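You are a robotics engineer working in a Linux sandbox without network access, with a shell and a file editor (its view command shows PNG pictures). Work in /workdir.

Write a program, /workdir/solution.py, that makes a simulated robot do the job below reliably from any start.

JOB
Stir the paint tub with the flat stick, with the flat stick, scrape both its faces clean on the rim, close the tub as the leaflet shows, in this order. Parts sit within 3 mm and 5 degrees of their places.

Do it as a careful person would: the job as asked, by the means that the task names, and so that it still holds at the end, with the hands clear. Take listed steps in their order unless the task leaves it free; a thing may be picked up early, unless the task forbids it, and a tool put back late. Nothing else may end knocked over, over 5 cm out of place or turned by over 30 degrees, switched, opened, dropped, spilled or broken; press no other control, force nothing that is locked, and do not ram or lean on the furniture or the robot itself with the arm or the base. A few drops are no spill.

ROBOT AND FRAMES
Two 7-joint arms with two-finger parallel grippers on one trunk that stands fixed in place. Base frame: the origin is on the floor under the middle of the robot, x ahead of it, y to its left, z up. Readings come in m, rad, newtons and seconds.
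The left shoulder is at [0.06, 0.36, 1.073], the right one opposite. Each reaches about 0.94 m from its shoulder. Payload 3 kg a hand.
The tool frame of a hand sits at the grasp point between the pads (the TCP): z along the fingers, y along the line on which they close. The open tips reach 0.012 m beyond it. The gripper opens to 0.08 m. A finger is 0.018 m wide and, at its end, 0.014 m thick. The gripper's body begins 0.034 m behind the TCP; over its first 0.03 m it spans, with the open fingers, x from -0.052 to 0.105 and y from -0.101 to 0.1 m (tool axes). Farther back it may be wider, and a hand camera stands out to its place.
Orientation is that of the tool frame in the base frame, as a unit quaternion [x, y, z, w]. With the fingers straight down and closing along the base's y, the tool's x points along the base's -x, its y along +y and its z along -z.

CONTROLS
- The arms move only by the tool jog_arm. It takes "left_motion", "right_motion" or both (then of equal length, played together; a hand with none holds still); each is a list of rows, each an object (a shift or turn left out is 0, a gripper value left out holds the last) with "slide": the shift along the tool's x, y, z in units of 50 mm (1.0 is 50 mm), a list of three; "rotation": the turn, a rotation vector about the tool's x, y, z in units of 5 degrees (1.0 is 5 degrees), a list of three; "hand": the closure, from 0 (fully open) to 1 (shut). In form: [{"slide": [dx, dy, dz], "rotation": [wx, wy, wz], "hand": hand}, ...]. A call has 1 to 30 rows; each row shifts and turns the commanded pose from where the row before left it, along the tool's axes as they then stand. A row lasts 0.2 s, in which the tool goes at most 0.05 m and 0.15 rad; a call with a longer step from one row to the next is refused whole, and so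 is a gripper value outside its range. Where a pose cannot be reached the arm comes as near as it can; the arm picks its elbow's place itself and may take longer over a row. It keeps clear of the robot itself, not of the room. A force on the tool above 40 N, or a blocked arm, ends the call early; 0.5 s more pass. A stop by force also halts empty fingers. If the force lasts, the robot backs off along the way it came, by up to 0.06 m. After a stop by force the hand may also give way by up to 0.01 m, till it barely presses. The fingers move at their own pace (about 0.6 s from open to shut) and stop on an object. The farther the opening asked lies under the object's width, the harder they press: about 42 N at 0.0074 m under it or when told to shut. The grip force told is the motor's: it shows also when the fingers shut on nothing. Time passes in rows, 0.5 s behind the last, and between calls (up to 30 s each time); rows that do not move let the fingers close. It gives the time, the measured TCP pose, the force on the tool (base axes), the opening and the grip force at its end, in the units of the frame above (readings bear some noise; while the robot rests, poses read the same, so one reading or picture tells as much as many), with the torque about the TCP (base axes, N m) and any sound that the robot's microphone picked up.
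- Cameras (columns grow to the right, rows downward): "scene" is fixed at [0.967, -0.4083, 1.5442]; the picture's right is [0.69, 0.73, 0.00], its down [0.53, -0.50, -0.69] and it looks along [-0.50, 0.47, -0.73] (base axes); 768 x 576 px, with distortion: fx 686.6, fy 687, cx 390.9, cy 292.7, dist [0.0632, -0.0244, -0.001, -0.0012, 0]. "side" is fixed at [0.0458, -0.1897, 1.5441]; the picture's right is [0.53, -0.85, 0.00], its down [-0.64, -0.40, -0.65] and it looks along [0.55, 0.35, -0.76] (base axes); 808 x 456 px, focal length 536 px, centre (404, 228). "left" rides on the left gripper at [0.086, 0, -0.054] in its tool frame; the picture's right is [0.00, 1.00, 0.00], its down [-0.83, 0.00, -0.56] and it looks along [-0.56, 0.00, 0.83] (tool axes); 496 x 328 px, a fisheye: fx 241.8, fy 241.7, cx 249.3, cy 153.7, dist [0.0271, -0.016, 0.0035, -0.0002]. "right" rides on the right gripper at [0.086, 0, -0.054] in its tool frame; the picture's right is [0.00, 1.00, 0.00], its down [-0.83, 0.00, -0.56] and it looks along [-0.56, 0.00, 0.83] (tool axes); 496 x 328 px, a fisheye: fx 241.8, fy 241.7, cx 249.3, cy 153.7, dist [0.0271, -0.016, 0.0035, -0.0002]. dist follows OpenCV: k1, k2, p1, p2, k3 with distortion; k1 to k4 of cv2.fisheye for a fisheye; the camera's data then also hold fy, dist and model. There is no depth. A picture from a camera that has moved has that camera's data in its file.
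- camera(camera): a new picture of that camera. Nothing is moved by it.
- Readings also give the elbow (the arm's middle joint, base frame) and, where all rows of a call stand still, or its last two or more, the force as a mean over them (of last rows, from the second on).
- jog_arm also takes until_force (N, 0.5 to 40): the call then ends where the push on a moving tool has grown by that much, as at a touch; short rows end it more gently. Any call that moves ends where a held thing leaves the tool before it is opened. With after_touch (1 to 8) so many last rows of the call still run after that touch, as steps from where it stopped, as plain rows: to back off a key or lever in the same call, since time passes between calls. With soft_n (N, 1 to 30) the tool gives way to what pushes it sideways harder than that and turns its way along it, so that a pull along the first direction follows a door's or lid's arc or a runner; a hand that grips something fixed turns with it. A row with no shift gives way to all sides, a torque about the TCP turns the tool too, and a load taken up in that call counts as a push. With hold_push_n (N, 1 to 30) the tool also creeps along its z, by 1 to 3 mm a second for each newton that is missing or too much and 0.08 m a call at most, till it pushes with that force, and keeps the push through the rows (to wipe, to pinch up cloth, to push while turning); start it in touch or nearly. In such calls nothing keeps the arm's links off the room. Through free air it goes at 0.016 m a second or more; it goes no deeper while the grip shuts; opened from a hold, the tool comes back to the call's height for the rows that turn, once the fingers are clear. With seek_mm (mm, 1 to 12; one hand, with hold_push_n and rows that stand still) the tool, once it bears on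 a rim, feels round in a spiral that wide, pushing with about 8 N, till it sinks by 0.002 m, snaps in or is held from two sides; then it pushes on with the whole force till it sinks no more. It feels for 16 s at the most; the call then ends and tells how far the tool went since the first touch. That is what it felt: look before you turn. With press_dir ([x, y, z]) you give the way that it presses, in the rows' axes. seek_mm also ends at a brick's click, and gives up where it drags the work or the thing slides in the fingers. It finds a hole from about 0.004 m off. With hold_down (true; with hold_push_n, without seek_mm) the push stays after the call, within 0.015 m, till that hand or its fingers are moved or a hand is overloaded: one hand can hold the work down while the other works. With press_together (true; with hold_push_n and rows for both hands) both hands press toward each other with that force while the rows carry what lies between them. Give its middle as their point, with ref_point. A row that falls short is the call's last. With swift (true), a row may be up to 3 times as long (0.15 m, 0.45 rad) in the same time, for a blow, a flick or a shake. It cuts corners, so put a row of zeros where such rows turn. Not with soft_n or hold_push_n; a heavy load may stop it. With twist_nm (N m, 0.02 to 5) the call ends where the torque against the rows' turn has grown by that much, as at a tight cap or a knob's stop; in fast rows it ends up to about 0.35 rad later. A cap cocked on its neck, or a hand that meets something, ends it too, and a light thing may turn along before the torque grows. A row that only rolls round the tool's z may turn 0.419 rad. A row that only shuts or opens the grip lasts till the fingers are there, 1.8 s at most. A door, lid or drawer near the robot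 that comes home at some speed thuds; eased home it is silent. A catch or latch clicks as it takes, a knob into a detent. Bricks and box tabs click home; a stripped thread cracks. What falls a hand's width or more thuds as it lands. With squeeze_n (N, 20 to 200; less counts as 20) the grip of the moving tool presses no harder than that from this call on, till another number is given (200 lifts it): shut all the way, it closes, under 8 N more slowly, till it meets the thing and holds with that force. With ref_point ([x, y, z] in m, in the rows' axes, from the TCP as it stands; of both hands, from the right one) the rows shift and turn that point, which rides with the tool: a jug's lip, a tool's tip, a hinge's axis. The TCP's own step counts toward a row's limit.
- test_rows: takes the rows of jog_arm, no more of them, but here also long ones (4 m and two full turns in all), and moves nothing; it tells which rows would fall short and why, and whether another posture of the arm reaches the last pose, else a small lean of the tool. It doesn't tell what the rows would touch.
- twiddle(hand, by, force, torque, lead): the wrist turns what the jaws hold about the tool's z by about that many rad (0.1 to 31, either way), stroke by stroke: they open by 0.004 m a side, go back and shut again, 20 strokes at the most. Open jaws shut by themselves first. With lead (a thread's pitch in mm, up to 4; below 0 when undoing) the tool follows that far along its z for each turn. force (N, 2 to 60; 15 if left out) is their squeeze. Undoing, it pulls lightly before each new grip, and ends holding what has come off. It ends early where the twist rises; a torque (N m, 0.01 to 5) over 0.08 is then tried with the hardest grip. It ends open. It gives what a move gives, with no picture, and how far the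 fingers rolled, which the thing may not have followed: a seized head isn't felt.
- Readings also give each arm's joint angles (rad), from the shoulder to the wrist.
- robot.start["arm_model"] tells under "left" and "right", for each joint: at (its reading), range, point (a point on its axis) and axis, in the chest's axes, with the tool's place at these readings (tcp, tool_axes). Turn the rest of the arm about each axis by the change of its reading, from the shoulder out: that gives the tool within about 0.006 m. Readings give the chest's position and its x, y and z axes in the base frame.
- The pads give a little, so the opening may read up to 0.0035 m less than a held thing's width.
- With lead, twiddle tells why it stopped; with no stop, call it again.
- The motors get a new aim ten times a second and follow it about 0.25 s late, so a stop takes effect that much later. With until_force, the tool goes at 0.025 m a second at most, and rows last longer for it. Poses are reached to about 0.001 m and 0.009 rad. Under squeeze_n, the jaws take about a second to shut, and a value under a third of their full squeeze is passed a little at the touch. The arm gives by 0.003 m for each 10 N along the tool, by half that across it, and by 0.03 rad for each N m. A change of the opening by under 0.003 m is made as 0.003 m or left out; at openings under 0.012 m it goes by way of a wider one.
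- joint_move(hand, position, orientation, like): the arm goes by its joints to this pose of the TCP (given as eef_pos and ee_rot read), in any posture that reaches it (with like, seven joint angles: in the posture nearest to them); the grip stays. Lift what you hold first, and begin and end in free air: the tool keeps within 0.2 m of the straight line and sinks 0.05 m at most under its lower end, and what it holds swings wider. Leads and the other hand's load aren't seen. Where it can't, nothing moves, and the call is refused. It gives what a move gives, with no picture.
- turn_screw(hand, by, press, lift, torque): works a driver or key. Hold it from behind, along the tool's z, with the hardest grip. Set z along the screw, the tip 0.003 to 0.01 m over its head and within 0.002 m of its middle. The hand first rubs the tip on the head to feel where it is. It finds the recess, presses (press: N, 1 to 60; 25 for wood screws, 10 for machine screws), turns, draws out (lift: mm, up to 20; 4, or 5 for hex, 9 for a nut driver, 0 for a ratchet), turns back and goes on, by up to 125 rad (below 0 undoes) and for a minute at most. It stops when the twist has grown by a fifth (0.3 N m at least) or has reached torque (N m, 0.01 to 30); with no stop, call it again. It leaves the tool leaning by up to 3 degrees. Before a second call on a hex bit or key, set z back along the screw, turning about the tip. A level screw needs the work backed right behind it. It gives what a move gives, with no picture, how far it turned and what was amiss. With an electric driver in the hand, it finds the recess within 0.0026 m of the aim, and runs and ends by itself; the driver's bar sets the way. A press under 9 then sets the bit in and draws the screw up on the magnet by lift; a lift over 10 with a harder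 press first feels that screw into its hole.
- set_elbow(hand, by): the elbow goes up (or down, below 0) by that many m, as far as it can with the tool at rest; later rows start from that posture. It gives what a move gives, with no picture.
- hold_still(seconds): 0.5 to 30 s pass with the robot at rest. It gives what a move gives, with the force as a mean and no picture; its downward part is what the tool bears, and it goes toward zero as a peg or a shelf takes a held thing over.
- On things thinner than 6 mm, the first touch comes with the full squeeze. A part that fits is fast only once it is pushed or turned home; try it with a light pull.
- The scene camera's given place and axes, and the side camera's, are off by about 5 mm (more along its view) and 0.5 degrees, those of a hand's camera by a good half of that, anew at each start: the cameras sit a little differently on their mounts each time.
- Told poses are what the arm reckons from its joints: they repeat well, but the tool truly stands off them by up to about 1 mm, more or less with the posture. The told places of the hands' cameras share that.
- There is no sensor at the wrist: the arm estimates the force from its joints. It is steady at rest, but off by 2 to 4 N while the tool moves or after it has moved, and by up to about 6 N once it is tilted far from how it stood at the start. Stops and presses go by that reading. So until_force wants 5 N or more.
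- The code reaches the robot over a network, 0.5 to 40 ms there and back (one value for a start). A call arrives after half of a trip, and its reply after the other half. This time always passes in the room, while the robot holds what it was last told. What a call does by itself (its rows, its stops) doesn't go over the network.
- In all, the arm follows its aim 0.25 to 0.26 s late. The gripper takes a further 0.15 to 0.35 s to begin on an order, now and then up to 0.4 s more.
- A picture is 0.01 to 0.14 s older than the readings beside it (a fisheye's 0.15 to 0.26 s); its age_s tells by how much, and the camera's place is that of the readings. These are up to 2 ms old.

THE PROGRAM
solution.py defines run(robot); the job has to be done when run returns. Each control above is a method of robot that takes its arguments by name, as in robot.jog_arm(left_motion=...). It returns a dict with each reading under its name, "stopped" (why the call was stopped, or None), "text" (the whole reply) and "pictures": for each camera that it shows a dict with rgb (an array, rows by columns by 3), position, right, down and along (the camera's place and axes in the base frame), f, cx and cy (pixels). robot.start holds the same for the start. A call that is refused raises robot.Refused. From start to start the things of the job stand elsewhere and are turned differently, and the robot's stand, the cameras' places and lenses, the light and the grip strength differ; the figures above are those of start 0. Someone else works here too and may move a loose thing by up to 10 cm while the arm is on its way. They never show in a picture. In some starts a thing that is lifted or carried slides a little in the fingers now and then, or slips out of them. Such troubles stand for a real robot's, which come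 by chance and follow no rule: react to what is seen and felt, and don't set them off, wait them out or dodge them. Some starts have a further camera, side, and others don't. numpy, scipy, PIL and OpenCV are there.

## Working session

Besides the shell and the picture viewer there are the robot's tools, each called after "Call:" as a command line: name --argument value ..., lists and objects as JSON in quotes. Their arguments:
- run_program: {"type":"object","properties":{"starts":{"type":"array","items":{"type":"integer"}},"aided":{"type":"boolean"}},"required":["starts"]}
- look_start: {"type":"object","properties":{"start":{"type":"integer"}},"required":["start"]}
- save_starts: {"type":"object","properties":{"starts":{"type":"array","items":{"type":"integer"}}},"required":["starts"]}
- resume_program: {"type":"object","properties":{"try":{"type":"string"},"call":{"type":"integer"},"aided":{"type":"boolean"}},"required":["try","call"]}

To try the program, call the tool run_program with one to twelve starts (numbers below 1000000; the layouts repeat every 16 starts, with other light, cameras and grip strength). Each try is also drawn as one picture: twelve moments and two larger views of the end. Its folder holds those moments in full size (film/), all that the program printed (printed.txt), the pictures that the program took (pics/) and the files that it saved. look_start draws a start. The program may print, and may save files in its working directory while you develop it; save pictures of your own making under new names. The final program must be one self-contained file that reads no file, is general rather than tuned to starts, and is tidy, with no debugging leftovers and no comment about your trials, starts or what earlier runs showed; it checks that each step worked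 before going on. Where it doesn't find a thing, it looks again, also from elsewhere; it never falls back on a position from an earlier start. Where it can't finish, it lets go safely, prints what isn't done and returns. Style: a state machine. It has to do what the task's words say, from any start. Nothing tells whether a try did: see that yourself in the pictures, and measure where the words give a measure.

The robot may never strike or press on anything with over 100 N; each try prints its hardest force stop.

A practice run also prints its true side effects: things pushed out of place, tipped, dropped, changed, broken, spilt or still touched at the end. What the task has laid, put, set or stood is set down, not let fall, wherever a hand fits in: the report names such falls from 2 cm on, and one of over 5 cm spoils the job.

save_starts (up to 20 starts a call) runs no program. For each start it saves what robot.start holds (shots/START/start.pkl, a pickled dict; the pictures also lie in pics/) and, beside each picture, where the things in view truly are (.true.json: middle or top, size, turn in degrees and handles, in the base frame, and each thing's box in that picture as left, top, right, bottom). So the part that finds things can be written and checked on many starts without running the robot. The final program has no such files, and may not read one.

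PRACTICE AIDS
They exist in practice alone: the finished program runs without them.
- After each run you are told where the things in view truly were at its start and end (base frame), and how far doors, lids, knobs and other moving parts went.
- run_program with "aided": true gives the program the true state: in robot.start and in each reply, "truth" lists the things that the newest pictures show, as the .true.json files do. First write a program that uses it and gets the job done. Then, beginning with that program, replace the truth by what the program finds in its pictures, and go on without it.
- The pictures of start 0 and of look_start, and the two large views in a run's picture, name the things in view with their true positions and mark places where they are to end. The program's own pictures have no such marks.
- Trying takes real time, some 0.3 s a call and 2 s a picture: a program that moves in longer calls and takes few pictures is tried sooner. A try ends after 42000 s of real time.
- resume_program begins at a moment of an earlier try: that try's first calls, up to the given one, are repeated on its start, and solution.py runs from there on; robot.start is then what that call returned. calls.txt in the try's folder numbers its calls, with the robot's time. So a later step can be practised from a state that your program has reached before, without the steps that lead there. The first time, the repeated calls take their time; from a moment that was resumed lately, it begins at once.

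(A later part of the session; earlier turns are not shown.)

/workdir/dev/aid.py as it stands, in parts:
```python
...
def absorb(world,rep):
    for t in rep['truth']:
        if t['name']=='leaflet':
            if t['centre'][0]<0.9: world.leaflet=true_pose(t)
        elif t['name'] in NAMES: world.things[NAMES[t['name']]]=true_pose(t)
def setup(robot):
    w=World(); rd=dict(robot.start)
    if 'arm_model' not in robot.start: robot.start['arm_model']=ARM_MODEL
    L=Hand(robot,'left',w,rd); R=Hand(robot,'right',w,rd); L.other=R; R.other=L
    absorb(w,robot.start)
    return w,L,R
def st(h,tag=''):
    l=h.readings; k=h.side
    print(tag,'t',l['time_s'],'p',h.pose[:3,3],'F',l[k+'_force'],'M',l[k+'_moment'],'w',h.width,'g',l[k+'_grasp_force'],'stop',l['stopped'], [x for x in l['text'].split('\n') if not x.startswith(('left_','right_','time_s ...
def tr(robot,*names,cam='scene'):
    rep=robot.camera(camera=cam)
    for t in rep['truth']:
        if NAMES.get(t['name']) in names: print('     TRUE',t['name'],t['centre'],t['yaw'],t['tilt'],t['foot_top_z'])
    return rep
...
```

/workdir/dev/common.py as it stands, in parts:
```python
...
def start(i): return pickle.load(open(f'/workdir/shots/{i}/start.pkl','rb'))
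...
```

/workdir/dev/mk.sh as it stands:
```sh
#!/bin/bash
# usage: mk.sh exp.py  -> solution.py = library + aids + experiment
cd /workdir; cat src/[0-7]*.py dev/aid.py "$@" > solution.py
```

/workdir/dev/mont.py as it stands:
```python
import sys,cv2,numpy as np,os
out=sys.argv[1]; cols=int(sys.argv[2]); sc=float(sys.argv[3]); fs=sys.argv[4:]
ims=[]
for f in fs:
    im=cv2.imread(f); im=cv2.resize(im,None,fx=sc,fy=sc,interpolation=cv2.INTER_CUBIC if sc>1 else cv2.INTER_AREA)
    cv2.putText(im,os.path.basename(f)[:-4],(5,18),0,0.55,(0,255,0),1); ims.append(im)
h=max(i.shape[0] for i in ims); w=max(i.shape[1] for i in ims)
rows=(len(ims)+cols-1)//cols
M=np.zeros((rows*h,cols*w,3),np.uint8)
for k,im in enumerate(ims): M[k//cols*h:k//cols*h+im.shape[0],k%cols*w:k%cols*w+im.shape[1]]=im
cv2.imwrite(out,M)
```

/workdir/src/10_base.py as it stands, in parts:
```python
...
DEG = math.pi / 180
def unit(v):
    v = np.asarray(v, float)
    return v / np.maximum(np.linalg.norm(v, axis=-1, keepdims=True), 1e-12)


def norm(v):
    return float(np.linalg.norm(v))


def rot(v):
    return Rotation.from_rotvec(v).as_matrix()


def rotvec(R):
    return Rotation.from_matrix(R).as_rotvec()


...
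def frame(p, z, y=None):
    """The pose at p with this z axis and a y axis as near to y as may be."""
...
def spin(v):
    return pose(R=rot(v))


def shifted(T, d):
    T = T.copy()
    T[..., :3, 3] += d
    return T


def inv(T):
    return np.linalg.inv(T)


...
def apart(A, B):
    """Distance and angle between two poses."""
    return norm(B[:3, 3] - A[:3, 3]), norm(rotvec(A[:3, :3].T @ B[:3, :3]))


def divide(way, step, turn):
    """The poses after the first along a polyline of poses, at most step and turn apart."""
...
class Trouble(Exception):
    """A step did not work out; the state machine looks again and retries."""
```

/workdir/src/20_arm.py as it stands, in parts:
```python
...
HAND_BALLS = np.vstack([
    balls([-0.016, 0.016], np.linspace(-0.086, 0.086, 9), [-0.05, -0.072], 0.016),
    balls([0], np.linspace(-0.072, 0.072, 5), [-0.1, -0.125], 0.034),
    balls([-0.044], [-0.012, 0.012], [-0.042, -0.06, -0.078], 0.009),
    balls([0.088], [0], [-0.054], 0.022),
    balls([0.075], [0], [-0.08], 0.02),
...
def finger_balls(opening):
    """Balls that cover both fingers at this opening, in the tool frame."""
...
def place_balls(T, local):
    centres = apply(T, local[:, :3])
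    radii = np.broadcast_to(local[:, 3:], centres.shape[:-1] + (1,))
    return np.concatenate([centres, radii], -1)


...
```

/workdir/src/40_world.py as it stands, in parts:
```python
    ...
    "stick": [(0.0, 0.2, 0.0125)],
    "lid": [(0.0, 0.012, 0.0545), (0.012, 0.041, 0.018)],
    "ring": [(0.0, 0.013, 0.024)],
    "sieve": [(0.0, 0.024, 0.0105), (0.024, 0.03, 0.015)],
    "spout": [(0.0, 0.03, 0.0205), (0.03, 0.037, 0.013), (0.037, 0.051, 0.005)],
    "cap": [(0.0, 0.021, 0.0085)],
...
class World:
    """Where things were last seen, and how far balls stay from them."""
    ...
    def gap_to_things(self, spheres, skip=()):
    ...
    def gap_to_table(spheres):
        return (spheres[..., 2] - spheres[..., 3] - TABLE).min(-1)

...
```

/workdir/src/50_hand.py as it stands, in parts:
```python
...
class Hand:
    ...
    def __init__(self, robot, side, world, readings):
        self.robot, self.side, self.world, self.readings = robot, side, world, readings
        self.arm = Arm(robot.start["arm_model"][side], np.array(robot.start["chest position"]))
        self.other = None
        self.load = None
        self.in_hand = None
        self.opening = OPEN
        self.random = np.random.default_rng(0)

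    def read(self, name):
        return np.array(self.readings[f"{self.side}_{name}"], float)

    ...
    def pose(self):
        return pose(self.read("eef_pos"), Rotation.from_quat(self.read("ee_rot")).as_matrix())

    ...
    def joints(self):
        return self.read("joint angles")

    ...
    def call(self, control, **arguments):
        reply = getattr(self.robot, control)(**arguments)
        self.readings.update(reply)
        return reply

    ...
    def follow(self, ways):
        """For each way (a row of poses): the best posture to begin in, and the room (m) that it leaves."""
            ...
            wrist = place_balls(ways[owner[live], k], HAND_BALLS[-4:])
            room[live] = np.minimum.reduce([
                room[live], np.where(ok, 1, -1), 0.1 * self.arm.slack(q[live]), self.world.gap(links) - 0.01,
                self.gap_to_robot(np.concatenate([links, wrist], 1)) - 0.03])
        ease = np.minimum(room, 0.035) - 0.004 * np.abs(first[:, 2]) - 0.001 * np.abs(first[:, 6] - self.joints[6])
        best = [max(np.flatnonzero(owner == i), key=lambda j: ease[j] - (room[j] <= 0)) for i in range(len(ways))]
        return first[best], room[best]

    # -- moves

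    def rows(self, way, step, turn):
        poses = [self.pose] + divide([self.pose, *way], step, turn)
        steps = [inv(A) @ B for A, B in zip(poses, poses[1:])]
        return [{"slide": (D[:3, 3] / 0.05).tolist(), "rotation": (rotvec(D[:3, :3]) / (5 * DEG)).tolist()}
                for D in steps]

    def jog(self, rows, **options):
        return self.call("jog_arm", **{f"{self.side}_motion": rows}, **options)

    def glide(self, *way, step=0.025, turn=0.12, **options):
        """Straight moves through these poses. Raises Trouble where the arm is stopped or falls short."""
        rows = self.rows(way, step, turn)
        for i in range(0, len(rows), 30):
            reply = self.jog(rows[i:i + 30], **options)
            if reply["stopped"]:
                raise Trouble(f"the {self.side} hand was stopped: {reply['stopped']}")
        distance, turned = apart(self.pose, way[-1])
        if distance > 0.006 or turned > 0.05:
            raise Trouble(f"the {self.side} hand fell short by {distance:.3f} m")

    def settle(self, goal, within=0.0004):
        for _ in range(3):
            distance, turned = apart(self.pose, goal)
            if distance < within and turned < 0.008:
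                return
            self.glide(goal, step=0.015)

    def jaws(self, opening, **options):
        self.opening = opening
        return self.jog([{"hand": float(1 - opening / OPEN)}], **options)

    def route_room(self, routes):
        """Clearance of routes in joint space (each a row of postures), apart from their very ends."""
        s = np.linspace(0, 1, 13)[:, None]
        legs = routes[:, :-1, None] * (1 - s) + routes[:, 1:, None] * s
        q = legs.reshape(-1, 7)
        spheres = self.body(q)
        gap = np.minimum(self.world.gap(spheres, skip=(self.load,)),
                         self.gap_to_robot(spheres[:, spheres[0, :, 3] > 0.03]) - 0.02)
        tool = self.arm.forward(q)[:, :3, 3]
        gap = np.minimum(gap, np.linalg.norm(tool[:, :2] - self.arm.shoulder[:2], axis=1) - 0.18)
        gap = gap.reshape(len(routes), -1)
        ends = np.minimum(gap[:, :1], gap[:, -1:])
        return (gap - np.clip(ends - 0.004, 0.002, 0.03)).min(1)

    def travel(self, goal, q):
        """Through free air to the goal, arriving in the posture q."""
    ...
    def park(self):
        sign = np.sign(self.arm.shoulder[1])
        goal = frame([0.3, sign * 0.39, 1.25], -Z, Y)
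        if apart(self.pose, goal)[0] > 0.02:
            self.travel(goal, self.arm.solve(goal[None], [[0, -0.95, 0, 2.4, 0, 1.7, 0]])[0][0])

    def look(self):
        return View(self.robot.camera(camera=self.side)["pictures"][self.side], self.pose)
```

View /workdir/my/m.png

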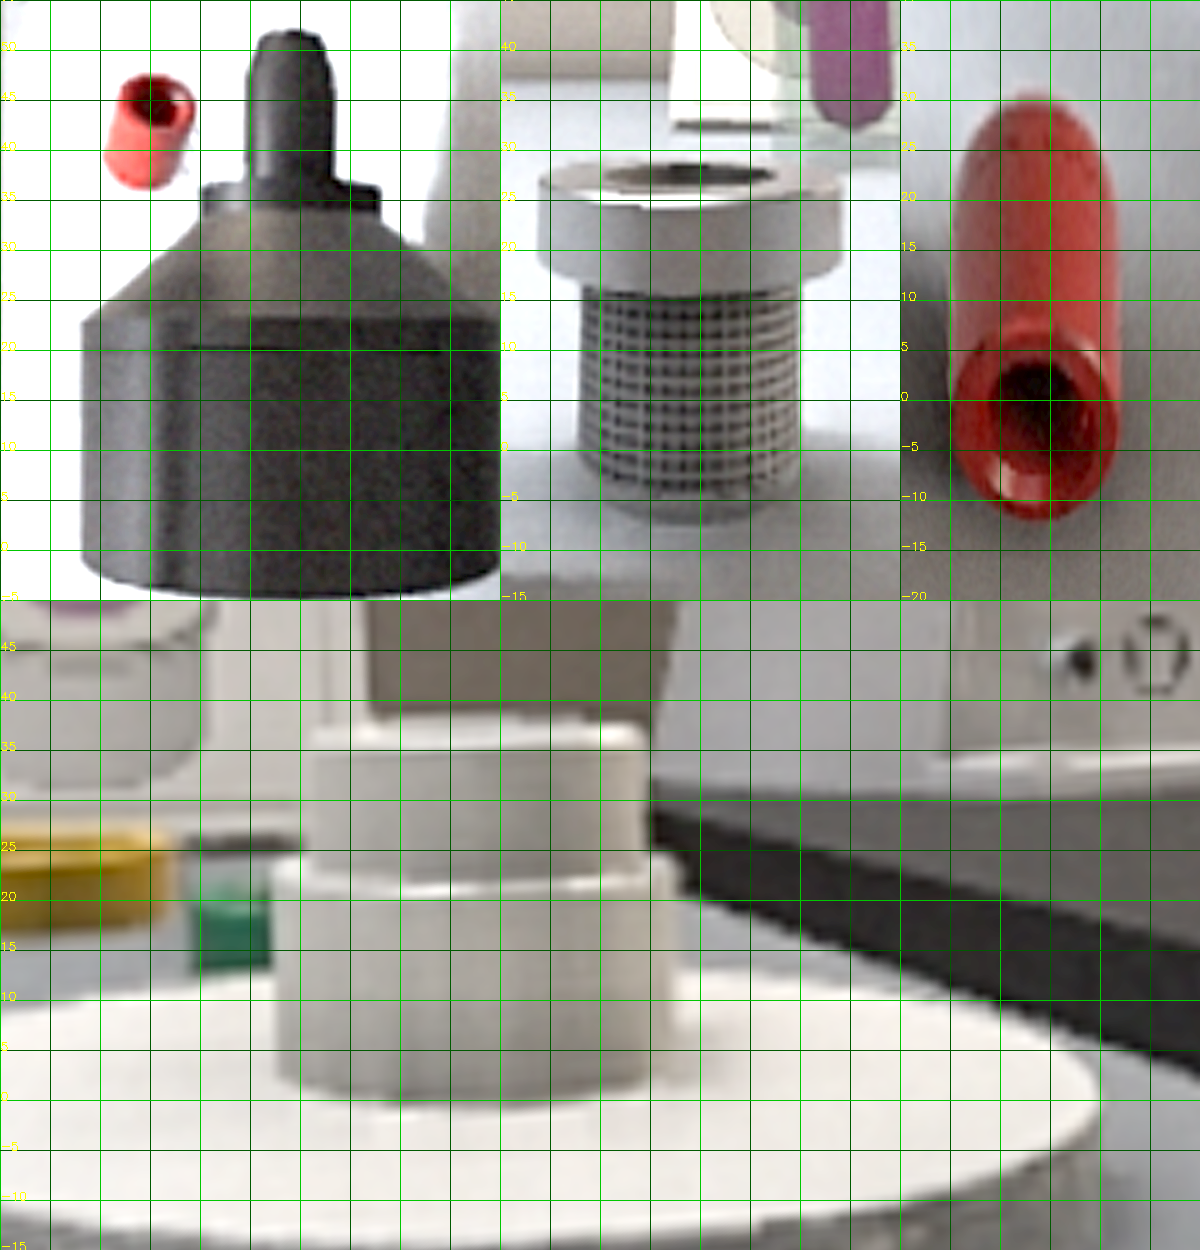

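```bash
cd /workdir; python3 - <<'EOF'
import re
s=open('src/40_world.py').read()
s=s.replace('"lid": [(0.0, 0.012, 0.0545), (0.012, 0.041, 0.018)]','"lid": [(0.0, 0.0103, 0.0545), (0.0103, 0.029, 0.0175), (0.029, 0.041, 0.015)]')
s=s.replace('"sieve": [(0.0, 0.024, 0.0105), (0.024, 0.03, 0.015)]','"sieve": [(0.0, 0.022, 0.011), (0.022, 0.03, 0.015)]')
s=s.replace('"spout": [(0.0, 0.03, 0.0205), (0.03, 0.037, 0.013), (0.037, 0.051, 0.005)]','"spout": [(0.0, 0.024, 0.0205), (0.024, 0.03, 0.016), (0.03, 0.036, 0.01), (0.036, 0.051, 0.0045)]')
open('src/40_world.py','w').write(s)
s=open('src/50_hand.py').read()
s=s.replace('''    # -- moves
''','''    def rate(self, ways, opening, target=()):
        """A cost for each way, infinite where it cannot be taken, and the posture to begin it in."""
        body, fingers = place_balls(ways, HAND_BALLS), place_balls(ways, finger_balls(opening))
        gap = np.minimum(self.world.gap_to_things(body), self.world.gap_to_things(fingers, target)).min(1)
        gap = np.minimum(gap, 2 * self.world.gap_to_table(body).min(1))
        free = np.flatnonzero((gap > 0.004) & (self.world.gap_to_table(fingers).min(1) > 0))
        cost, q = np.full(len(ways), np.inf), np.zeros((len(ways), 7))
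        if len(free):
            q[free], room = self.follow(ways[free])
            tight = np.maximum(1 - gap[free] / 0.018, 0) ** 2 + np.maximum(1 - room / 0.03, 0) ** 2
            cost[free] = np.where(room > 0.002, 3 * tight + 0.02 * np.abs(q[free, 6] - self.joints[6]), np.inf)
        return cost, q

    # -- moves
''')
open('src/50_hand.py','w').write(s)
EOF
cat > dev/x7.py <<'EOF'
GRIP_H={'lid':0.027,'ring':0.0132,'sieve':0.034,'spout':0.0135,'cap':0.0145}
DIA={'lid':0.035,'ring':0.048,'sieve':0.03,'spout':0.041,'cap':0.017}
SEAT={'lid':0.8185,'ring':0.829,'sieve':0.8375,'spout':0.8475,'cap':0.8835}
def grasp(P,name,lean,phi,opening):
    G=P@spin(Z*phi)@frame(GRIP_H[name]*Z,-Z,Y)@spin(Y*lean)
    low=World.gap_to_table(place_balls(G,finger_balls(opening)))
    up=Z-G[:3,1]*G[2,1]
    if low<0.0015 and up[2]>0.5: G=shifted(G,up/up[2]*(0.0015-low))
    return G
def pick(robot,w,hands,name,leans):
    P=w.things[name]; opening=DIA[name]+0.02; best=None
    phis=np.arange(0,360,10)*DEG
    if abs(P[2,2])<0.9:
        P=frame(P[:3,3],P[:3,2],unit(np.cross(Z,P[:3,2]))); phis=np.array([0,10,-10,180,170,190])*DEG
    Gs=np.array([grasp(P,name,l*DEG,f,opening) for l in leans for f in phis]); lc=np.repeat(np.arange(len(leans))*0.2,len(phis))
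    ways=np.stack([Gs@pose([0,0,-0.05]),Gs,shifted(Gs,0.07*Z)],1)
    for h in hands:
        cost,q=h.rate(ways,opening,(name,)); cost=cost+lc+3*np.abs(Gs[:,2,1]); i=cost.argmin()
        if best is None or cost[i]<best[0]: best=(cost[i],h,ways[i],q[i],leans[i//len(phis)])
    cost,h,way,q,lean=best; print('PICK',name,h.side,cost,lean)
    h.other.park(); h.jaws(opening); h.travel(way[0],q); h.look(); h.glide(way[1],step=0.012); h.settle(way[1]); h.look(); h.jaws(0); st(h,'grip'); h.look()
    h.load=name; h.in_hand=inv(way[1])@P; del w.things[name]
    h.glide(way[2]); h.look(); tr(robot,name)
    return h
def hover(robot,w,h,name,off=(0,0),above=0.03):
    c=w.things['tub'][:3,3]
    Ts=np.array([pose([c[0]+off[0],c[1]+off[1],SEAT[name]],rot(Z*a*DEG))@inv(h.in_hand) for a in range(0,360,10)])
    ways=np.stack([shifted(Ts,0.07*Z),Ts,Ts@pose([0,0,-0.05])],1)
    cost,q=h.rate(ways,DIA[name]+0.012,('lid','ring','sieve','spout','tub')); i=cost.argmin(); print('PLACE',name,cost[i],i*10)
    h.travel(ways[i,0],q[i]); h.look(); T=shifted(Ts[i],above*Z); h.glide(T); h.settle(T); h.look(); tr(robot,name,'tub')
    return Ts[i]
def down(h,T,extra=0.004,force=6):
    rows=h.rows([shifted(T,-extra*Z)],0.003,0.1); h.jog(rows[:30],until_force=force); st(h,'touch'); print('    above seat',h.pose[:3,3]-T[:3,3])
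def push(h,T,n,rows=10,**kw):
    h.jog([{}]*rows,hold_push_n=n,press_dir=(h.pose[:3,:3].T@-Z).tolist(),**kw); st(h,'push %s'%n); print('    above seat',h.pose[:3,3]-T[:3,3])
def release(robot,w,h,name):
    h.jaws(DIA[name]+0.012); h.glide(h.pose@pose([0,0,-0.05])); h.load=None; h.look(); absorb(w,tr(robot,name,'tub','lid'))
def run(robot):
    w,L,R=setup(robot)
    for name,leans,above in (('lid',[0,-10,10],0.02),('ring',[0,-10,10,-20,20],0.04),('sieve',[0,-10,10,-20,20],0.035),('spout',[-45,-50,-55,-60],0.03),('cap',[-50,-55,-60,-70],0.025)):
        h=pick(robot,w,(R,L),name,leans); T=hover(robot,w,h,name,above=above); down(h,T); h.look(); tr(robot,name,'tub')
        if name in('lid','spout','cap'):
            for n in (10,18,28): push(h,T,n); tr(robot,name,'tub')
        release(robot,w,h,name)
EOF
dev/mk.sh dev/x7.py
```

```text
(no output)
```

Call:
run_program --starts '[9]' --aided true

```text
start 9: the program crashed; ended at 28 s after 31 calls; force stops 0; side effects: none; picture: runs/010_start9/film.png
truly, at the start (base frame, m): flat stick middle [0.671, 0.126, 0.849], turned -105.0 degrees; paint tub middle [0.51, 0.018, 0.786], turned 0.0 degrees; purple ring middle [0.57, 0.148, 0.746], turned -111.0 degrees; sieve middle [0.466, 0.178, 0.755], turned 77.0 degrees; tub lid middle [0.48, -0.134, 0.76], turned 92.0 degrees; spout middle [0.707, -0.015, 0.76], turned -72.0 degrees; spout cap middle [0.65, -0.033, 0.748], turned 78.0 degrees; leaflet middle [0.57, 0.342, 0.873], turned -9.0 degrees; drip glass middle [0.667, 0.109, 0.79], turned -15.0 degrees; yellow ring middle [0.325, 0.133, 0.746], turned 0.0 degrees
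truly, at the end (base frame, m): flat stick middle [0.671, 0.126, 0.849], turned -105.0 degrees; paint tub middle [0.511, 0.019, 0.786], turned 0.0 degrees; purple ring middle [0.57, 0.148, 0.746], turned -111.0 degrees; sieve middle [0.466, 0.178, 0.755], turned 77.0 degrees; tub lid middle [0.511, 0.019, 0.839], turned 102.0 degrees; spout middle [0.707, -0.015, 0.76], turned -72.0 degrees; spout cap middle [0.65, -0.033, 0.748], turned 78.0 degrees; drip glass middle [0.667, 0.109, 0.79], turned -15.0 degrees; yellow ring middle [0.325, 0.133, 0.746], turned 0.0 degrees; green ring middle [0.285, 0.053, 0.746], turned 0.0 degrees; leaflet middle [0.57, 0.342, 0.873], turned -9.0 degrees
0.4796 -0.134   0.7664] F [0.5, 0.1, 1.2] M [-0.15, 0.09, 0.15] w 0.0353 g 29.2 stop None []
     TRUE tub lid [0.48, -0.134, 0.831] 92.0 0 [0.81, 0.852]
PLACE lid 0.0005385558374883221 10
     TRUE paint tub [0.51, 0.018, 0.786] 0.0 0 [0.746, 0.826]
     TRUE tub lid [0.51, 0.019, 0.859] 102.0 0 [0.839, 0.88]
touch t 17.8 p [0.5099 0.0179 0.8456] F [0.3, 0.6, 0.8] M [-0.25, 0.06, 0.16] w 0.0353 g 28.8 stop stopped in row 8 (right hand): the force on the tool changed by as much as was asked; the commanded pose now lies on the row's line, as far along as the tool got ["stopped in row 8 (right hand): the force on the tool changed by as much as was asked; the commanded pose now lies on the row's line, as far along as the tool got"]
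    above seat [-0.0001 -0.0001  0.0001]
     TRUE paint tub [0.51, 0.018, 0.786] 0.0 0 [0.746, 0.826]
     TRUE tub lid [0.51, 0.018, 0.84] 102.0 0 [0.819, 0.86]
push 10 t 20.5 p [0.5101 0.0181 0.8454] F [-2.7, -1.9, 9.3] M [-0.26, 0.07, 0.17] w 0.0353 g 28.9 stop None []
    above seat [ 0.0001  0.0001 -0.0001]
     TRUE paint tub [0.51, 0.018, 0.786] 0.0 0 [0.746, 0.826]
     TRUE tub lid [0.511, 0.019, 0.84] 102.0 0 [0.819, 0.86]
push 18 t 23.1 p [0.5101 0.0182 0.844 ] F [-4.3, -2.8, 17.3] M [-0.27, -0.06, 0.13] w 0.0353 g 28.9 stop None ['heard: snap']
    above seat [ 0.0001  0.0002 -0.0015]
     TRUE paint tub [0.511, 0.019, 0.786] 0.0 0 [0.746, 0.826]
     TRUE tub lid [0.511, 0.019, 0.839] 102.0 0 [0.818, 0.859]
push 28 t 25.7 p [0.5111 0.0187 0.8418] F [-7.4, -2.7, 26.7] M [-0.64, -0.56, -0.11] w 0.0356 g 28.7 stop None []
    above seat [ 0.0011  0.0007 -0.0037]
     TRUE paint tub [0.511, 0.019, 0.786] 0.0 0 [0.746, 0.826]
     TRUE tub lid [0.511, 0.019, 0.839] 102.0 0 [0.818, 0.859]
Traceback (most recent call last):
  File "solution.py", line 619, in run
    release(robot,w,h,name)
    ~~~~~~~^^^^^^^^^^^^^^^^
  File "solution.py", line 612, in release
    h.jaws(DIA[name]+0.012); h.glide(h.pose@pose([0,0,-0.05])); h.load=None; h.look(); absorb(w,tr(robot,name,'tub','lid'))
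                             ~~~~~~~^^^^^^^^^^^^^^^^^^^^^^^^^^
  File "solution.py", line 453, in glide
    raise Trouble(f"the {self.side} hand fell short by {distance:.3f} m")
<run_path>.Trouble: the right hand fell short by 0.014 m
```

```bash
cd /workdir; tail -12 runs/010_start9/calls.txt; cat > dev/x8.py <<'EOF'
def run(robot):
    robot.start.update(robot.hold_still(seconds=0.5))
    w,L,R=setup(robot); h=R; st(h,'still')
    h.jog([{}]); st(h,'zero row')
    h.jog([{'slide':[0,0,-0.04]}]); st(h,'2 up')
    h.jog([{'slide':[0,0,-0.04]}]); st(h,'2 up')
    h.jog([{'slide':[0,0,-0.04]}]); st(h,'2 up')
    h.jog([{}]*6,hold_push_n=20); st(h,'push')
    h.call('hold_still',seconds=1); st(h,'still')
    h.jaws(0.047); st(h,'open')
    h.jog([{}]); st(h,'zero row')
    h.jog([{'slide':[0,0,-0.4]}]); st(h,'20 up')
    for k in range(6): h.jog([{'slide':[0.006,0,0]}]); st(h,'0.3 -x')
    for k in range(4): h.jog([{}]); st(h,'zero row')
    tr(robot,'lid')
EOF
dev/mk.sh dev/x8.py
```

```text
20 15.5 s camera
21 17.8 s jog_arm
22 17.9 s camera
23 17.9 s camera
24 20.5 s jog_arm
25 20.5 s camera
26 23.1 s jog_arm
27 23.1 s camera
28 25.7 s jog_arm
29 25.7 s camera
30 27.3 s jog_arm
31 28.5 s jog_arm
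```

Call:
resume_program --try "010_start9" --call 28 --aided true

```text
start 9: the program ran to its end; ended at 44 s after 21 calls; force stops 0; side effects: none; picture: runs/011_start9/film.png
truly, at the start (base frame, m): flat stick middle [0.671, 0.126, 0.849], turned -105.0 degrees; paint tub middle [0.51, 0.018, 0.786], turned 0.0 degrees; purple ring middle [0.57, 0.148, 0.746], turned -111.0 degrees; sieve middle [0.466, 0.178, 0.755], turned 77.0 degrees; tub lid middle [0.48, -0.134, 0.76], turned 92.0 degrees; spout middle [0.707, -0.015, 0.76], turned -72.0 degrees; spout cap middle [0.65, -0.033, 0.748], turned 78.0 degrees; leaflet middle [0.57, 0.342, 0.873], turned -9.0 degrees; drip glass middle [0.667, 0.109, 0.79], turned -15.0 degrees; yellow ring middle [0.325, 0.133, 0.746], turned 0.0 degrees
truly, at the end (base frame, m): flat stick middle [0.671, 0.126, 0.849], turned -105.0 degrees; paint tub middle [0.511, 0.019, 0.786], turned 0.0 degrees; purple ring middle [0.57, 0.148, 0.746], turned -111.0 degrees; sieve middle [0.466, 0.178, 0.755], turned 77.0 degrees; tub lid middle [0.511, 0.019, 0.839], turned 102.0 degrees; spout middle [0.707, -0.015, 0.76], turned -72.0 degrees; spout cap middle [0.65, -0.033, 0.748], turned 78.0 degrees; drip glass middle [0.667, 0.109, 0.79], turned -15.0 degrees; yellow ring middle [0.325, 0.133, 0.746], turned 0.0 degrees; green ring middle [0.285, 0.053, 0.746], turned 0.0 degrees; leaflet middle [0.57, 0.342, 0.873], turned -9.0 degrees
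still t 26.7 p [0.5111 0.0188 0.8417] F [-6.8, -4.3, 28.1] M [-0.6, -0.45, -0.29] w 0.0356 g 29.1 stop None []
zero row t 27.4 p [0.5111 0.0189 0.8417] F [-6.2, -5.1, 28.8] M [0.32, 0.41, 0.26] w 0.0356 g 29.1 stop None []
2 up t 28.2 p [0.5112 0.0189 0.8418] F [-2.1, -3.6, 23.5] M [0.35, 0.34, 0.23] w 0.0356 g 29.3 stop None []
2 up t 28.9 p [0.5112 0.0189 0.8418] F [-3.2, -2.8, 22.6] M [0.23, 0.18, 0.32] w 0.0356 g 28.9 stop None []
2 up t 29.7 p [0.5112 0.019  0.8418] F [-1.7, -1.0, 16.6] M [-0.52, -0.6, -0.04] w 0.0356 g 29.1 stop None []
push t 31.4 p [0.5113 0.019  0.8418] F [-3.6, -2.3, 20.1] M [0.3, 0.23, 0.2] w 0.0356 g 29.3 stop None []
still t 33.0 p [0.5114 0.019  0.8418] F [-3.8, 0.0, 18.7] M [-0.63, -0.52, -0.09] w 0.0356 g 29.0 stop None []
open t 35.0 p [0.5113 0.019  0.8417] F [-0.3, 0.6, 0.4] M [-0.12, -0.08, 0.07] w 0.0475 g 0.0 stop None []
zero row t 35.7 p [0.5113 0.019  0.8418] F [-0.5, 0.7, 0.5] M [-0.16, -0.1, 0.06] w 0.0475 g 0.1 stop None []
20 up t 36.5 p [0.5105 0.0172 0.8523] F [-0.6, 0.7, -1.3] M [-0.04, -0.08, -0.01] w 0.0475 g 0.1 stop None []
0.3 -x t 37.2 p [0.5105 0.0173 0.8524] F [-0.6, 0.7, -1.1] M [-0.02, -0.08, -0.02] w 0.0475 g 0.1 stop None []
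0.3 -x t 37.9 p [0.5089 0.0169 0.8522] F [-0.6, 0.7, -0.7] M [-0.03, -0.01, 0.06] w 0.0475 g 0.1 stop None []
0.3 -x t 38.7 p [0.509  0.017  0.8522] F [-0.7, 0.8, -0.8] M [-0.07, -0.01, 0.07] w 0.0475 g 0.1 stop None []
0.3 -x t 39.4 p [0.509  0.0169 0.8522] F [-0.7, 0.8, -0.8] M [-0.07, -0.02, 0.05] w 0.0475 g 0.0 stop None []
0.3 -x t 40.2 p [0.509  0.0169 0.8522] F [-0.7, 0.8, -0.8] M [-0.05, -0.03, 0.07] w 0.0475 g 0.1 stop None []
0.3 -x t 40.9 p [0.5087 0.016  0.8523] F [-1.3, 0.5, -0.1] M [-0.02, -0.06, -0.01] w 0.0475 g 0.1 stop None []
zero row t 41.7 p [0.5087 0.0161 0.8523] F [-1.2, 0.5, -0.1] M [-0.01, -0.07, -0.01] w 0.0475 g 0.1 stop None []
zero row t 42.4 p [0.5087 0.0161 0.8523] F [-1.2, 0.5, -0.1] M [-0.04, -0.09, -0.02] w 0.0475 g 0.1 stop None []
zero row t 43.2 p [0.5087 0.0161 0.8523] F [-1.2, 0.6, 0.0] M [-0.02, -0.07, -0.01] w 0.0475 g 0.0 stop None []
zero row t 43.9 p [0.5087 0.0161 0.8523] F [-1.2, 0.4, -0.1] M [-0.02, -0.07, 0.0] w 0.0475 g 0.1 stop None []
     TRUE tub lid [0.511, 0.019, 0.839] 102.0 0 [0.818, 0.859]
```

```bash
cd /workdir; python3 - <<'EOF'
s=open('src/50_hand.py').read()
a=s.index('    def rows(self'); b=s.index('    def jaws(self')
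s=s[:a]+'''    def jog(self, rows, **options):
        return self.call("jog_arm", **{f"{self.side}_motion": rows}, **options)

    def send(self, way, step, turn=0.12, **options):
        """Commands straight moves through these poses. Gives the last reply."""
        poses = divide([self.aim, *way], step, turn)
        for i in range(0, len(poses), 30):
            chunk = [self.aim] + poses[i:i + 30]
            steps = [inv(A) @ B for A, B in zip(chunk, chunk[1:])]
            reply = self.jog([{"slide": (D[:3, 3] / 0.05).tolist(),
                               "rotation": (rotvec(D[:3, :3]) / (5 * DEG)).tolist()} for D in steps], **options)
            if reply["stopped"] or "out of reach" in reply["text"]:
                self.aim = min(divide(chunk, 0.0002, 0.002), key=lambda T: np.dot(apart(T, self.pose), [1, 0.1]))
                if apart(self.aim, self.pose)[0] > 0.003:
                    self.aim = self.pose
                break
            self.aim = chunk[-1]
        return reply

    def glide(self, *way, step=0.025, turn=0.12):
        """Straight moves through free air. Raises Trouble where the arm is stopped or falls short."""
        for _ in range(2):
            reply = self.send(way, step, turn)
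            if reply["stopped"]:
                raise Trouble(f"the {self.side} hand was stopped: {reply['stopped']}")
            distance, turned = apart(self.pose, way[-1])
            if distance < 0.004 and turned < 0.04:
                return
            self.aim, way = self.pose, way[-1:]
        raise Trouble(f"the {self.side} hand fell short by {distance:.3f} m")

    def settle(self, goal, within=0.0006):
        """Trims the aim until the hand really stands at the goal."""
        for _ in range(3):
            error = goal[:3, 3] - self.pose[:3, 3]
            if norm(error) < within:
                return
            self.send([shifted(self.aim, 0.7 * error)], 0.01)

'''+s[b:]
s=s.replace('''        self.other = None
''','''        self.aim = self.pose
        self.other = None
''')
s=s.replace('''                if reply["stopped"]:
                    raise Trouble(f"the {self.side} arm was stopped''','''                self.aim = self.pose if reply["stopped"] else T
                if reply["stopped"]:
                    raise Trouble(f"the {self.side} arm was stopped''')
open('src/50_hand.py','w').write(s)
s=open('dev/x7.py').read()
a=s.index('def down(');b=s.index('def run(')
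s=s[:a]+'''def down(h,T,extra=0.003,force=6):
    h.F0=h.read('force'); h.send([shifted(T,-extra*Z)],0.003,until_force=force); h.readings['stopped']=bool(h.readings['stopped']); h.readings['text']=h.readings['text'].replace('stopped','\\nleft_'); st(h,'touch'); print('    above seat',h.pose[:3,3]-T[:3,3],'F0',h.F0)
def push(h,T,robot,name):
    for k in range(10):
        r=h.send([shifted(h.aim,-0.003*Z)],0.0015); st(h,'push'); print('    above seat',h.pose[:3,3]-T[:3,3], 'rot',rotvec(h.pose[:3,:3]@T[:3,:3].T)/DEG); tr(robot,name)
        if 'heard' in r['text'] or h.read('force')[2]-h.F0[2]>28: break
    h.look()
    h.send([shifted(h.pose,-0.001*Z)],0.004); st(h,'unload')
def release(robot,w,h,name):
    h.jaws(DIA[name]+0.012); h.glide(h.pose@pose([0,0,-0.05])); h.load=None; h.look(); absorb(w,tr(robot,name,'tub','lid'))
'''+s[b:]
s=s.replace("for n in (10,18,28): push(h,T,n); tr(robot,name,'tub')","push(h,T,robot,name)")
s=s.replace("'lid':0.8185,'ring':0.829,'sieve':0.8375,'spout':0.8475,'cap':0.8835","'lid':0.818,'ring':0.8285,'sieve':0.837,'spout':0.847,'cap':0.883")
open('dev/x7.py','w').write(s)
EOF
dev/mk.sh dev/x7.py
```

```text
(no output)
```

Call:
run_program --starts '[9]' --aided true

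```text
start 9: the program crashed; ended at 71 s after 93 calls; force stops 0; side effects: none; picture: runs/012_start9/film.png
truly, at the start (base frame, m): flat stick middle [0.671, 0.126, 0.849], turned -105.0 degrees; paint tub middle [0.51, 0.018, 0.786], turned 0.0 degrees; purple ring middle [0.57, 0.148, 0.746], turned -111.0 degrees; sieve middle [0.466, 0.178, 0.755], turned 77.0 degrees; tub lid middle [0.48, -0.134, 0.76], turned 92.0 degrees; spout middle [0.707, -0.015, 0.76], turned -72.0 degrees; spout cap middle [0.65, -0.033, 0.748], turned 78.0 degrees; leaflet middle [0.57, 0.342, 0.873], turned -9.0 degrees; drip glass middle [0.667, 0.109, 0.79], turned -15.0 degrees; yellow ring middle [0.325, 0.133, 0.746], turned 0.0 degrees
truly, at the end (base frame, m): flat stick middle [0.671, 0.126, 0.849], turned -105.0 degrees; paint tub middle [0.511, 0.019, 0.786], turned 0.0 degrees; purple ring middle [0.512, 0.02, 0.836], turned -112.0 degrees; sieve middle [0.511, 0.019, 0.852], turned 67.0 degrees; tub lid middle [0.511, 0.019, 0.839], turned 102.0 degrees; spout middle [0.718, -0.03, 0.756], turned -40.0 degrees; spout cap middle [0.65, -0.033, 0.748], turned 78.0 degrees; drip glass middle [0.667, 0.109, 0.79], turned -15.0 degrees; leaflet middle [0.57, 0.342, 0.873], turned -9.0 degrees; cup handle middle [1.1, 0.081, 0.782], turned 0.0 degrees; yellow ring middle [0.325, 0.133, 0.746], turned 0.0 degrees; green ring middle [0.285, 0.053, 0.746], turned 0.0 degrees
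RUE purple ring [0.57, 0.148, 0.816] -111.0 0 [0.809, 0.823]
PLACE ring 0.010536876380288355 0
     TRUE paint tub [0.511, 0.019, 0.786] 0.0 0 [0.746, 0.826]
     TRUE purple ring [0.512, 0.019, 0.875] -111.0 0 [0.869, 0.882]
touch t 41.4 p [0.5108 0.0193 0.8426] F [-0.8, 0.5, 0.5] M [-0.15, -0.16, -0.01] w 0.0462 g 28.3 stop True ['']
    above seat [-0.0002  0.0003  0.0001] F0 [-0.4  2.   1. ]
     TRUE paint tub [0.511, 0.019, 0.786] 0.0 0 [0.746, 0.826]
     TRUE purple ring [0.512, 0.02, 0.836] -112.0 0 [0.829, 0.842]
     TRUE paint tub [0.511, 0.019, 0.786] 0.0 0 [0.746, 0.826]
     TRUE purple ring [0.512, 0.02, 0.836] -112.0 0 [0.829, 0.842]
     TRUE tub lid [0.511, 0.019, 0.839] 102.0 0 [0.818, 0.859]
PICK sieve right 0.005840491315282892 0
grip t 51.2 p [0.4665 0.1778 0.774 ] F [-1.2, 1.7, 1.1] M [-0.34, -0.11, 0.09] w 0.0287 g 28.7 stop None []
     TRUE sieve [0.466, 0.177, 0.825] 76.0 0 [0.81, 0.84]
PLACE sieve 0.0013773352003518561 350
     TRUE paint tub [0.511, 0.019, 0.786] 0.0 0 [0.746, 0.826]
     TRUE sieve [0.511, 0.019, 0.887] 67.0 0 [0.872, 0.902]
touch t 58.8 p [0.5115 0.0195 0.8715] F [0.1, 2.4, 0.7] M [-0.21, -0.04, -0.01] w 0.0287 g 29.0 stop True ['']
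    above seat [0.0005 0.0005 0.0005] F0 [-0.1  0.4  0.8]
     TRUE paint tub [0.511, 0.019, 0.786] 0.0 0 [0.746, 0.826]
     TRUE sieve [0.511, 0.019, 0.852] 67.0 0 [0.837, 0.867]
     TRUE paint tub [0.511, 0.019, 0.786] 0.0 0 [0.746, 0.826]
     TRUE sieve [0.511, 0.019, 0.852] 67.0 0 [0.837, 0.867]
     TRUE tub lid [0.511, 0.019, 0.839] 102.0 0 [0.818, 0.859]
PICK spout right 1.549153831041351 -45
grip t 69.9 p [ 0.7037 -0.0033  0.7624] F [-3.3, -0.2, -2.7] M [0.16, 0.02, -0.02] w 0.0406 g 29.3 stop None []
Traceback (most recent call last):
  File "solution.py", line 634, in run
    h=pick(robot,w,(R,L),name,leans); T=hover(robot,w,h,name,above=above); down(h,T); h.look(); tr(robot,name,'tub')
  File "solution.py", line 612, in pick
    h.glide(way[2]); h.look(); tr(robot,name)
    ~~~~~~~^^^^^^^^
  File "solution.py", line 460, in glide
    raise Trouble(f"the {self.side} hand was stopped: {reply['stopped']}")
<run_path>.Trouble: the right hand was stopped: stopped in row 3 (right hand): the held thing left the tool; the commanded pose is now the measured one
```

```bash
cd /workdir; cut -c1-190 $(ls -d runs/* | tail -1)/printed.txt | sed 's/ stop None//; s/M \[[^]]*\] //' | head -90
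```

```text
PICK lid right 0.007528485306941163 0
grip t 8.4 p [ 0.4793 -0.1341  0.7664] F [1.5, 1.5, 1.2] w 0.0353 g 28.7 []
     TRUE tub lid [0.48, -0.134, 0.831] 92.0 0 [0.81, 0.852]
PLACE lid 0.00047855627694220625 10
     TRUE paint tub [0.51, 0.018, 0.786] 0.0 0 [0.746, 0.826]
     TRUE tub lid [0.51, 0.018, 0.859] 102.0 0 [0.839, 0.88]
touch t 16.0 p [0.51   0.0181 0.8455] F [0.1, 0.7, 1.7] w 0.0353 g 29.2 stop True ['']
    above seat [0.     0.0001 0.0005] F0 [-0.2  0.9  0.6]
     TRUE paint tub [0.51, 0.018, 0.786] 0.0 0 [0.746, 0.826]
     TRUE tub lid [0.51, 0.018, 0.84] 102.0 0 [0.819, 0.861]
push t 17.3 p [0.5101 0.0182 0.8453] F [-1.3, -0.8, 7.2] w 0.0353 g 28.7 []
    above seat [0.0001 0.0002 0.0003] rot [ 0.1468 -0.0685 -0.2686]
     TRUE tub lid [0.51, 0.019, 0.84] 102.0 0 [0.819, 0.86]
push t 18.5 p [0.5102 0.0183 0.8452] F [-3.7, -2.9, 13.8] w 0.0353 g 28.7 []
    above seat [0.0002 0.0003 0.0002] rot [ 0.0392 -0.1076 -0.2686]
     TRUE tub lid [0.51, 0.019, 0.84] 102.0 0 [0.819, 0.86]
push t 19.7 p [0.5104 0.0183 0.8437] F [-4.2, -3.5, 17.0] w 0.0353 g 29.2 ['heard: snap']
    above seat [ 0.0004  0.0003 -0.0013] rot [ 0.1175 -0.3229 -0.2686]
     TRUE tub lid [0.511, 0.018, 0.839] 102.0 0 [0.818, 0.859]
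unload t 20.7 p [0.5106 0.0184 0.8437] F [-1.0, -0.7, 5.9] w 0.0353 g 29.1 []
     TRUE paint tub [0.511, 0.019, 0.786] 0.0 0 [0.746, 0.826]
     TRUE tub lid [0.511, 0.019, 0.839] 102.0 0 [0.818, 0.859]
PICK ring right 0.15189598290235037 0
grip t 32.5 p [0.5696 0.1481 0.7537] F [-0.6, 0.4, -0.4] w 0.0462 g 28.8 []
     TRUE purple ring [0.57, 0.148, 0.816] -111.0 0 [0.809, 0.823]
PLACE ring 0.010536876380288355 0
     TRUE paint tub [0.511, 0.019, 0.786] 0.0 0 [0.746, 0.826]
     TRUE purple ring [0.512, 0.019, 0.875] -111.0 0 [0.869, 0.882]
touch t 41.4 p [0.5108 0.0193 0.8426] F [-0.8, 0.5, 0.5] w 0.0462 g 28.3 stop True ['']
    above seat [-0.0002  0.0003  0.0001] F0 [-0.4  2.   1. ]
     TRUE paint tub [0.511, 0.019, 0.786] 0.0 0 [0.746, 0.826]
     TRUE purple ring [0.512, 0.02, 0.836] -112.0 0 [0.829, 0.842]
     TRUE paint tub [0.511, 0.019, 0.786] 0.0 0 [0.746, 0.826]
     TRUE purple ring [0.512, 0.02, 0.836] -112.0 0 [0.829, 0.842]
     TRUE tub lid [0.511, 0.019, 0.839] 102.0 0 [0.818, 0.859]
PICK sieve right 0.005840491315282892 0
grip t 51.2 p [0.4665 0.1778 0.774 ] F [-1.2, 1.7, 1.1] w 0.0287 g 28.7 []
     TRUE sieve [0.466, 0.177, 0.825] 76.0 0 [0.81, 0.84]
PLACE sieve 0.0013773352003518561 350
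     TRUE paint tub [0.511, 0.019, 0.786] 0.0 0 [0.746, 0.826]
     TRUE sieve [0.511, 0.019, 0.887] 67.0 0 [0.872, 0.902]
touch t 58.8 p [0.5115 0.0195 0.8715] F [0.1, 2.4, 0.7] w 0.0287 g 29.0 stop True ['']
    above seat [0.0005 0.0005 0.0005] F0 [-0.1  0.4  0.8]
     TRUE paint tub [0.511, 0.019, 0.786] 0.0 0 [0.746, 0.826]
     TRUE sieve [0.511, 0.019, 0.852] 67.0 0 [0.837, 0.867]
     TRUE paint tub [0.511, 0.019, 0.786] 0.0 0 [0.746, 0.826]
     TRUE sieve [0.511, 0.019, 0.852] 67.0 0 [0.837, 0.867]
     TRUE tub lid [0.511, 0.019, 0.839] 102.0 0 [0.818, 0.859]
PICK spout right 1.549153831041351 -45
grip t 69.9 p [ 0.7037 -0.0033  0.7624] F [-3.3, -0.2, -2.7] w 0.0406 g 29.3 []
Traceback (most recent call last):
  File "solution.py", line 634, in run
    h=pick(robot,w,(R,L),name,leans); T=hover(robot,w,h,name,above=above); down(h,T); h.look(); tr(robot,name,'tub')
  File "solution.py", line 612, in pick
    h.glide(way[2]); h.look(); tr(robot,name)
    ~~~~~~~^^^^^^^^
  File "solution.py", line 460, in glide
    raise Trouble(f"the {self.side} hand was stopped: {reply['stopped']}")
<run_path>.Trouble: the right hand was stopped: stopped in row 3 (right hand): the held thing left the tool; the commanded pose is now the measured one
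```

```bash
cd /workdir; d=runs/012_start9; tail -9 $d/calls.txt; python3 dev/mont.py my/m.png 3 1.0 $(ls $d/pics/*_right.png | sed -n '4p;6p;7p;12p;15p;20p;23p' ) $(ls $d/pics/*_right.png | tail -n 3) ; python3 dev/mont.py my/m2.png 2 0.8 $(ls $d/film/* | tail -2)
```

```text
85 64.0 s joint_move
86 65.6 s joint_move
87 66.6 s joint_move
88 66.7 s camera
89 68.2 s jog_arm
90 68.2 s camera
91 69.9 s jog_arm
92 69.9 s camera
93 71.2 s jog_arm
```

View /workdir/my/m.png

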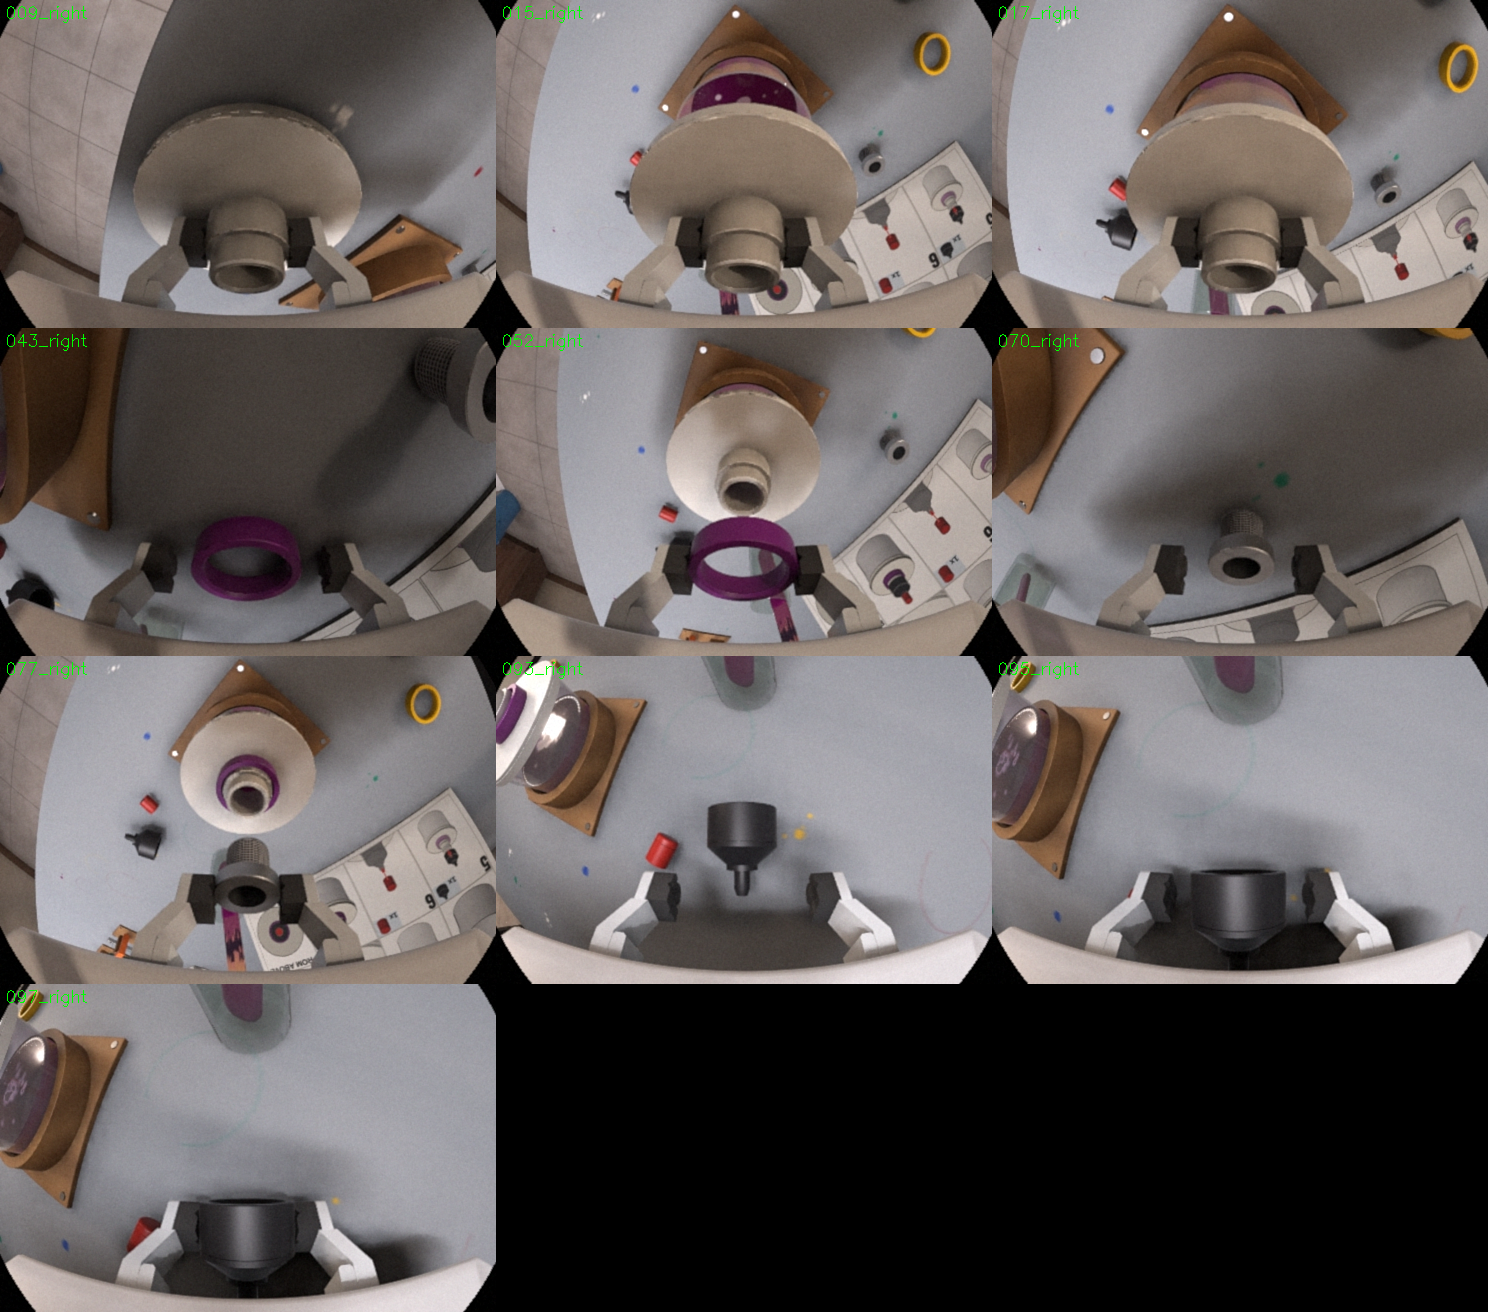

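```bash
cd /workdir; python3 - <<'EOF'
s=open('dev/x7.py').read()
s=s[:s.index('def run(')]+'''def run(robot):
    robot.start.update(robot.hold_still(seconds=1))
    w,L,R=setup(robot); R.jaws(0.08); R.glide(shifted(R.pose,0.1*Z)); R.look(); absorb(w,tr(robot,'spout','cap')); absorb(w,robot.camera(camera='side'))
    for name,leans,above in (('spout',[-45,-50,-55,-60,-70,-75,-80,-85,-90],0.03),('cap',[-50,-55,-60,-70,-80],0.025)):
        h=pick(robot,w,(R,L),name,leans); T=hover(robot,w,h,name,above=above); down(h,T); h.look(); tr(robot,name,'tub')
        push(h,T,robot,name)
        release(robot,w,h,name)
'''
open('dev/x9.py','w').write(s)
EOF
dev/mk.sh dev/x9.py; cat > dev/last.sh <<'EOF'
#!/bin/bash
cut -c1-190 $(ls -d /workdir/runs/* | tail -1)/printed.txt | sed 's/ stop None//; s/M \[[^]]*\] //' | head -${1:-90}
EOF
chmod +x dev/last.sh
```

```text
(no output)
```

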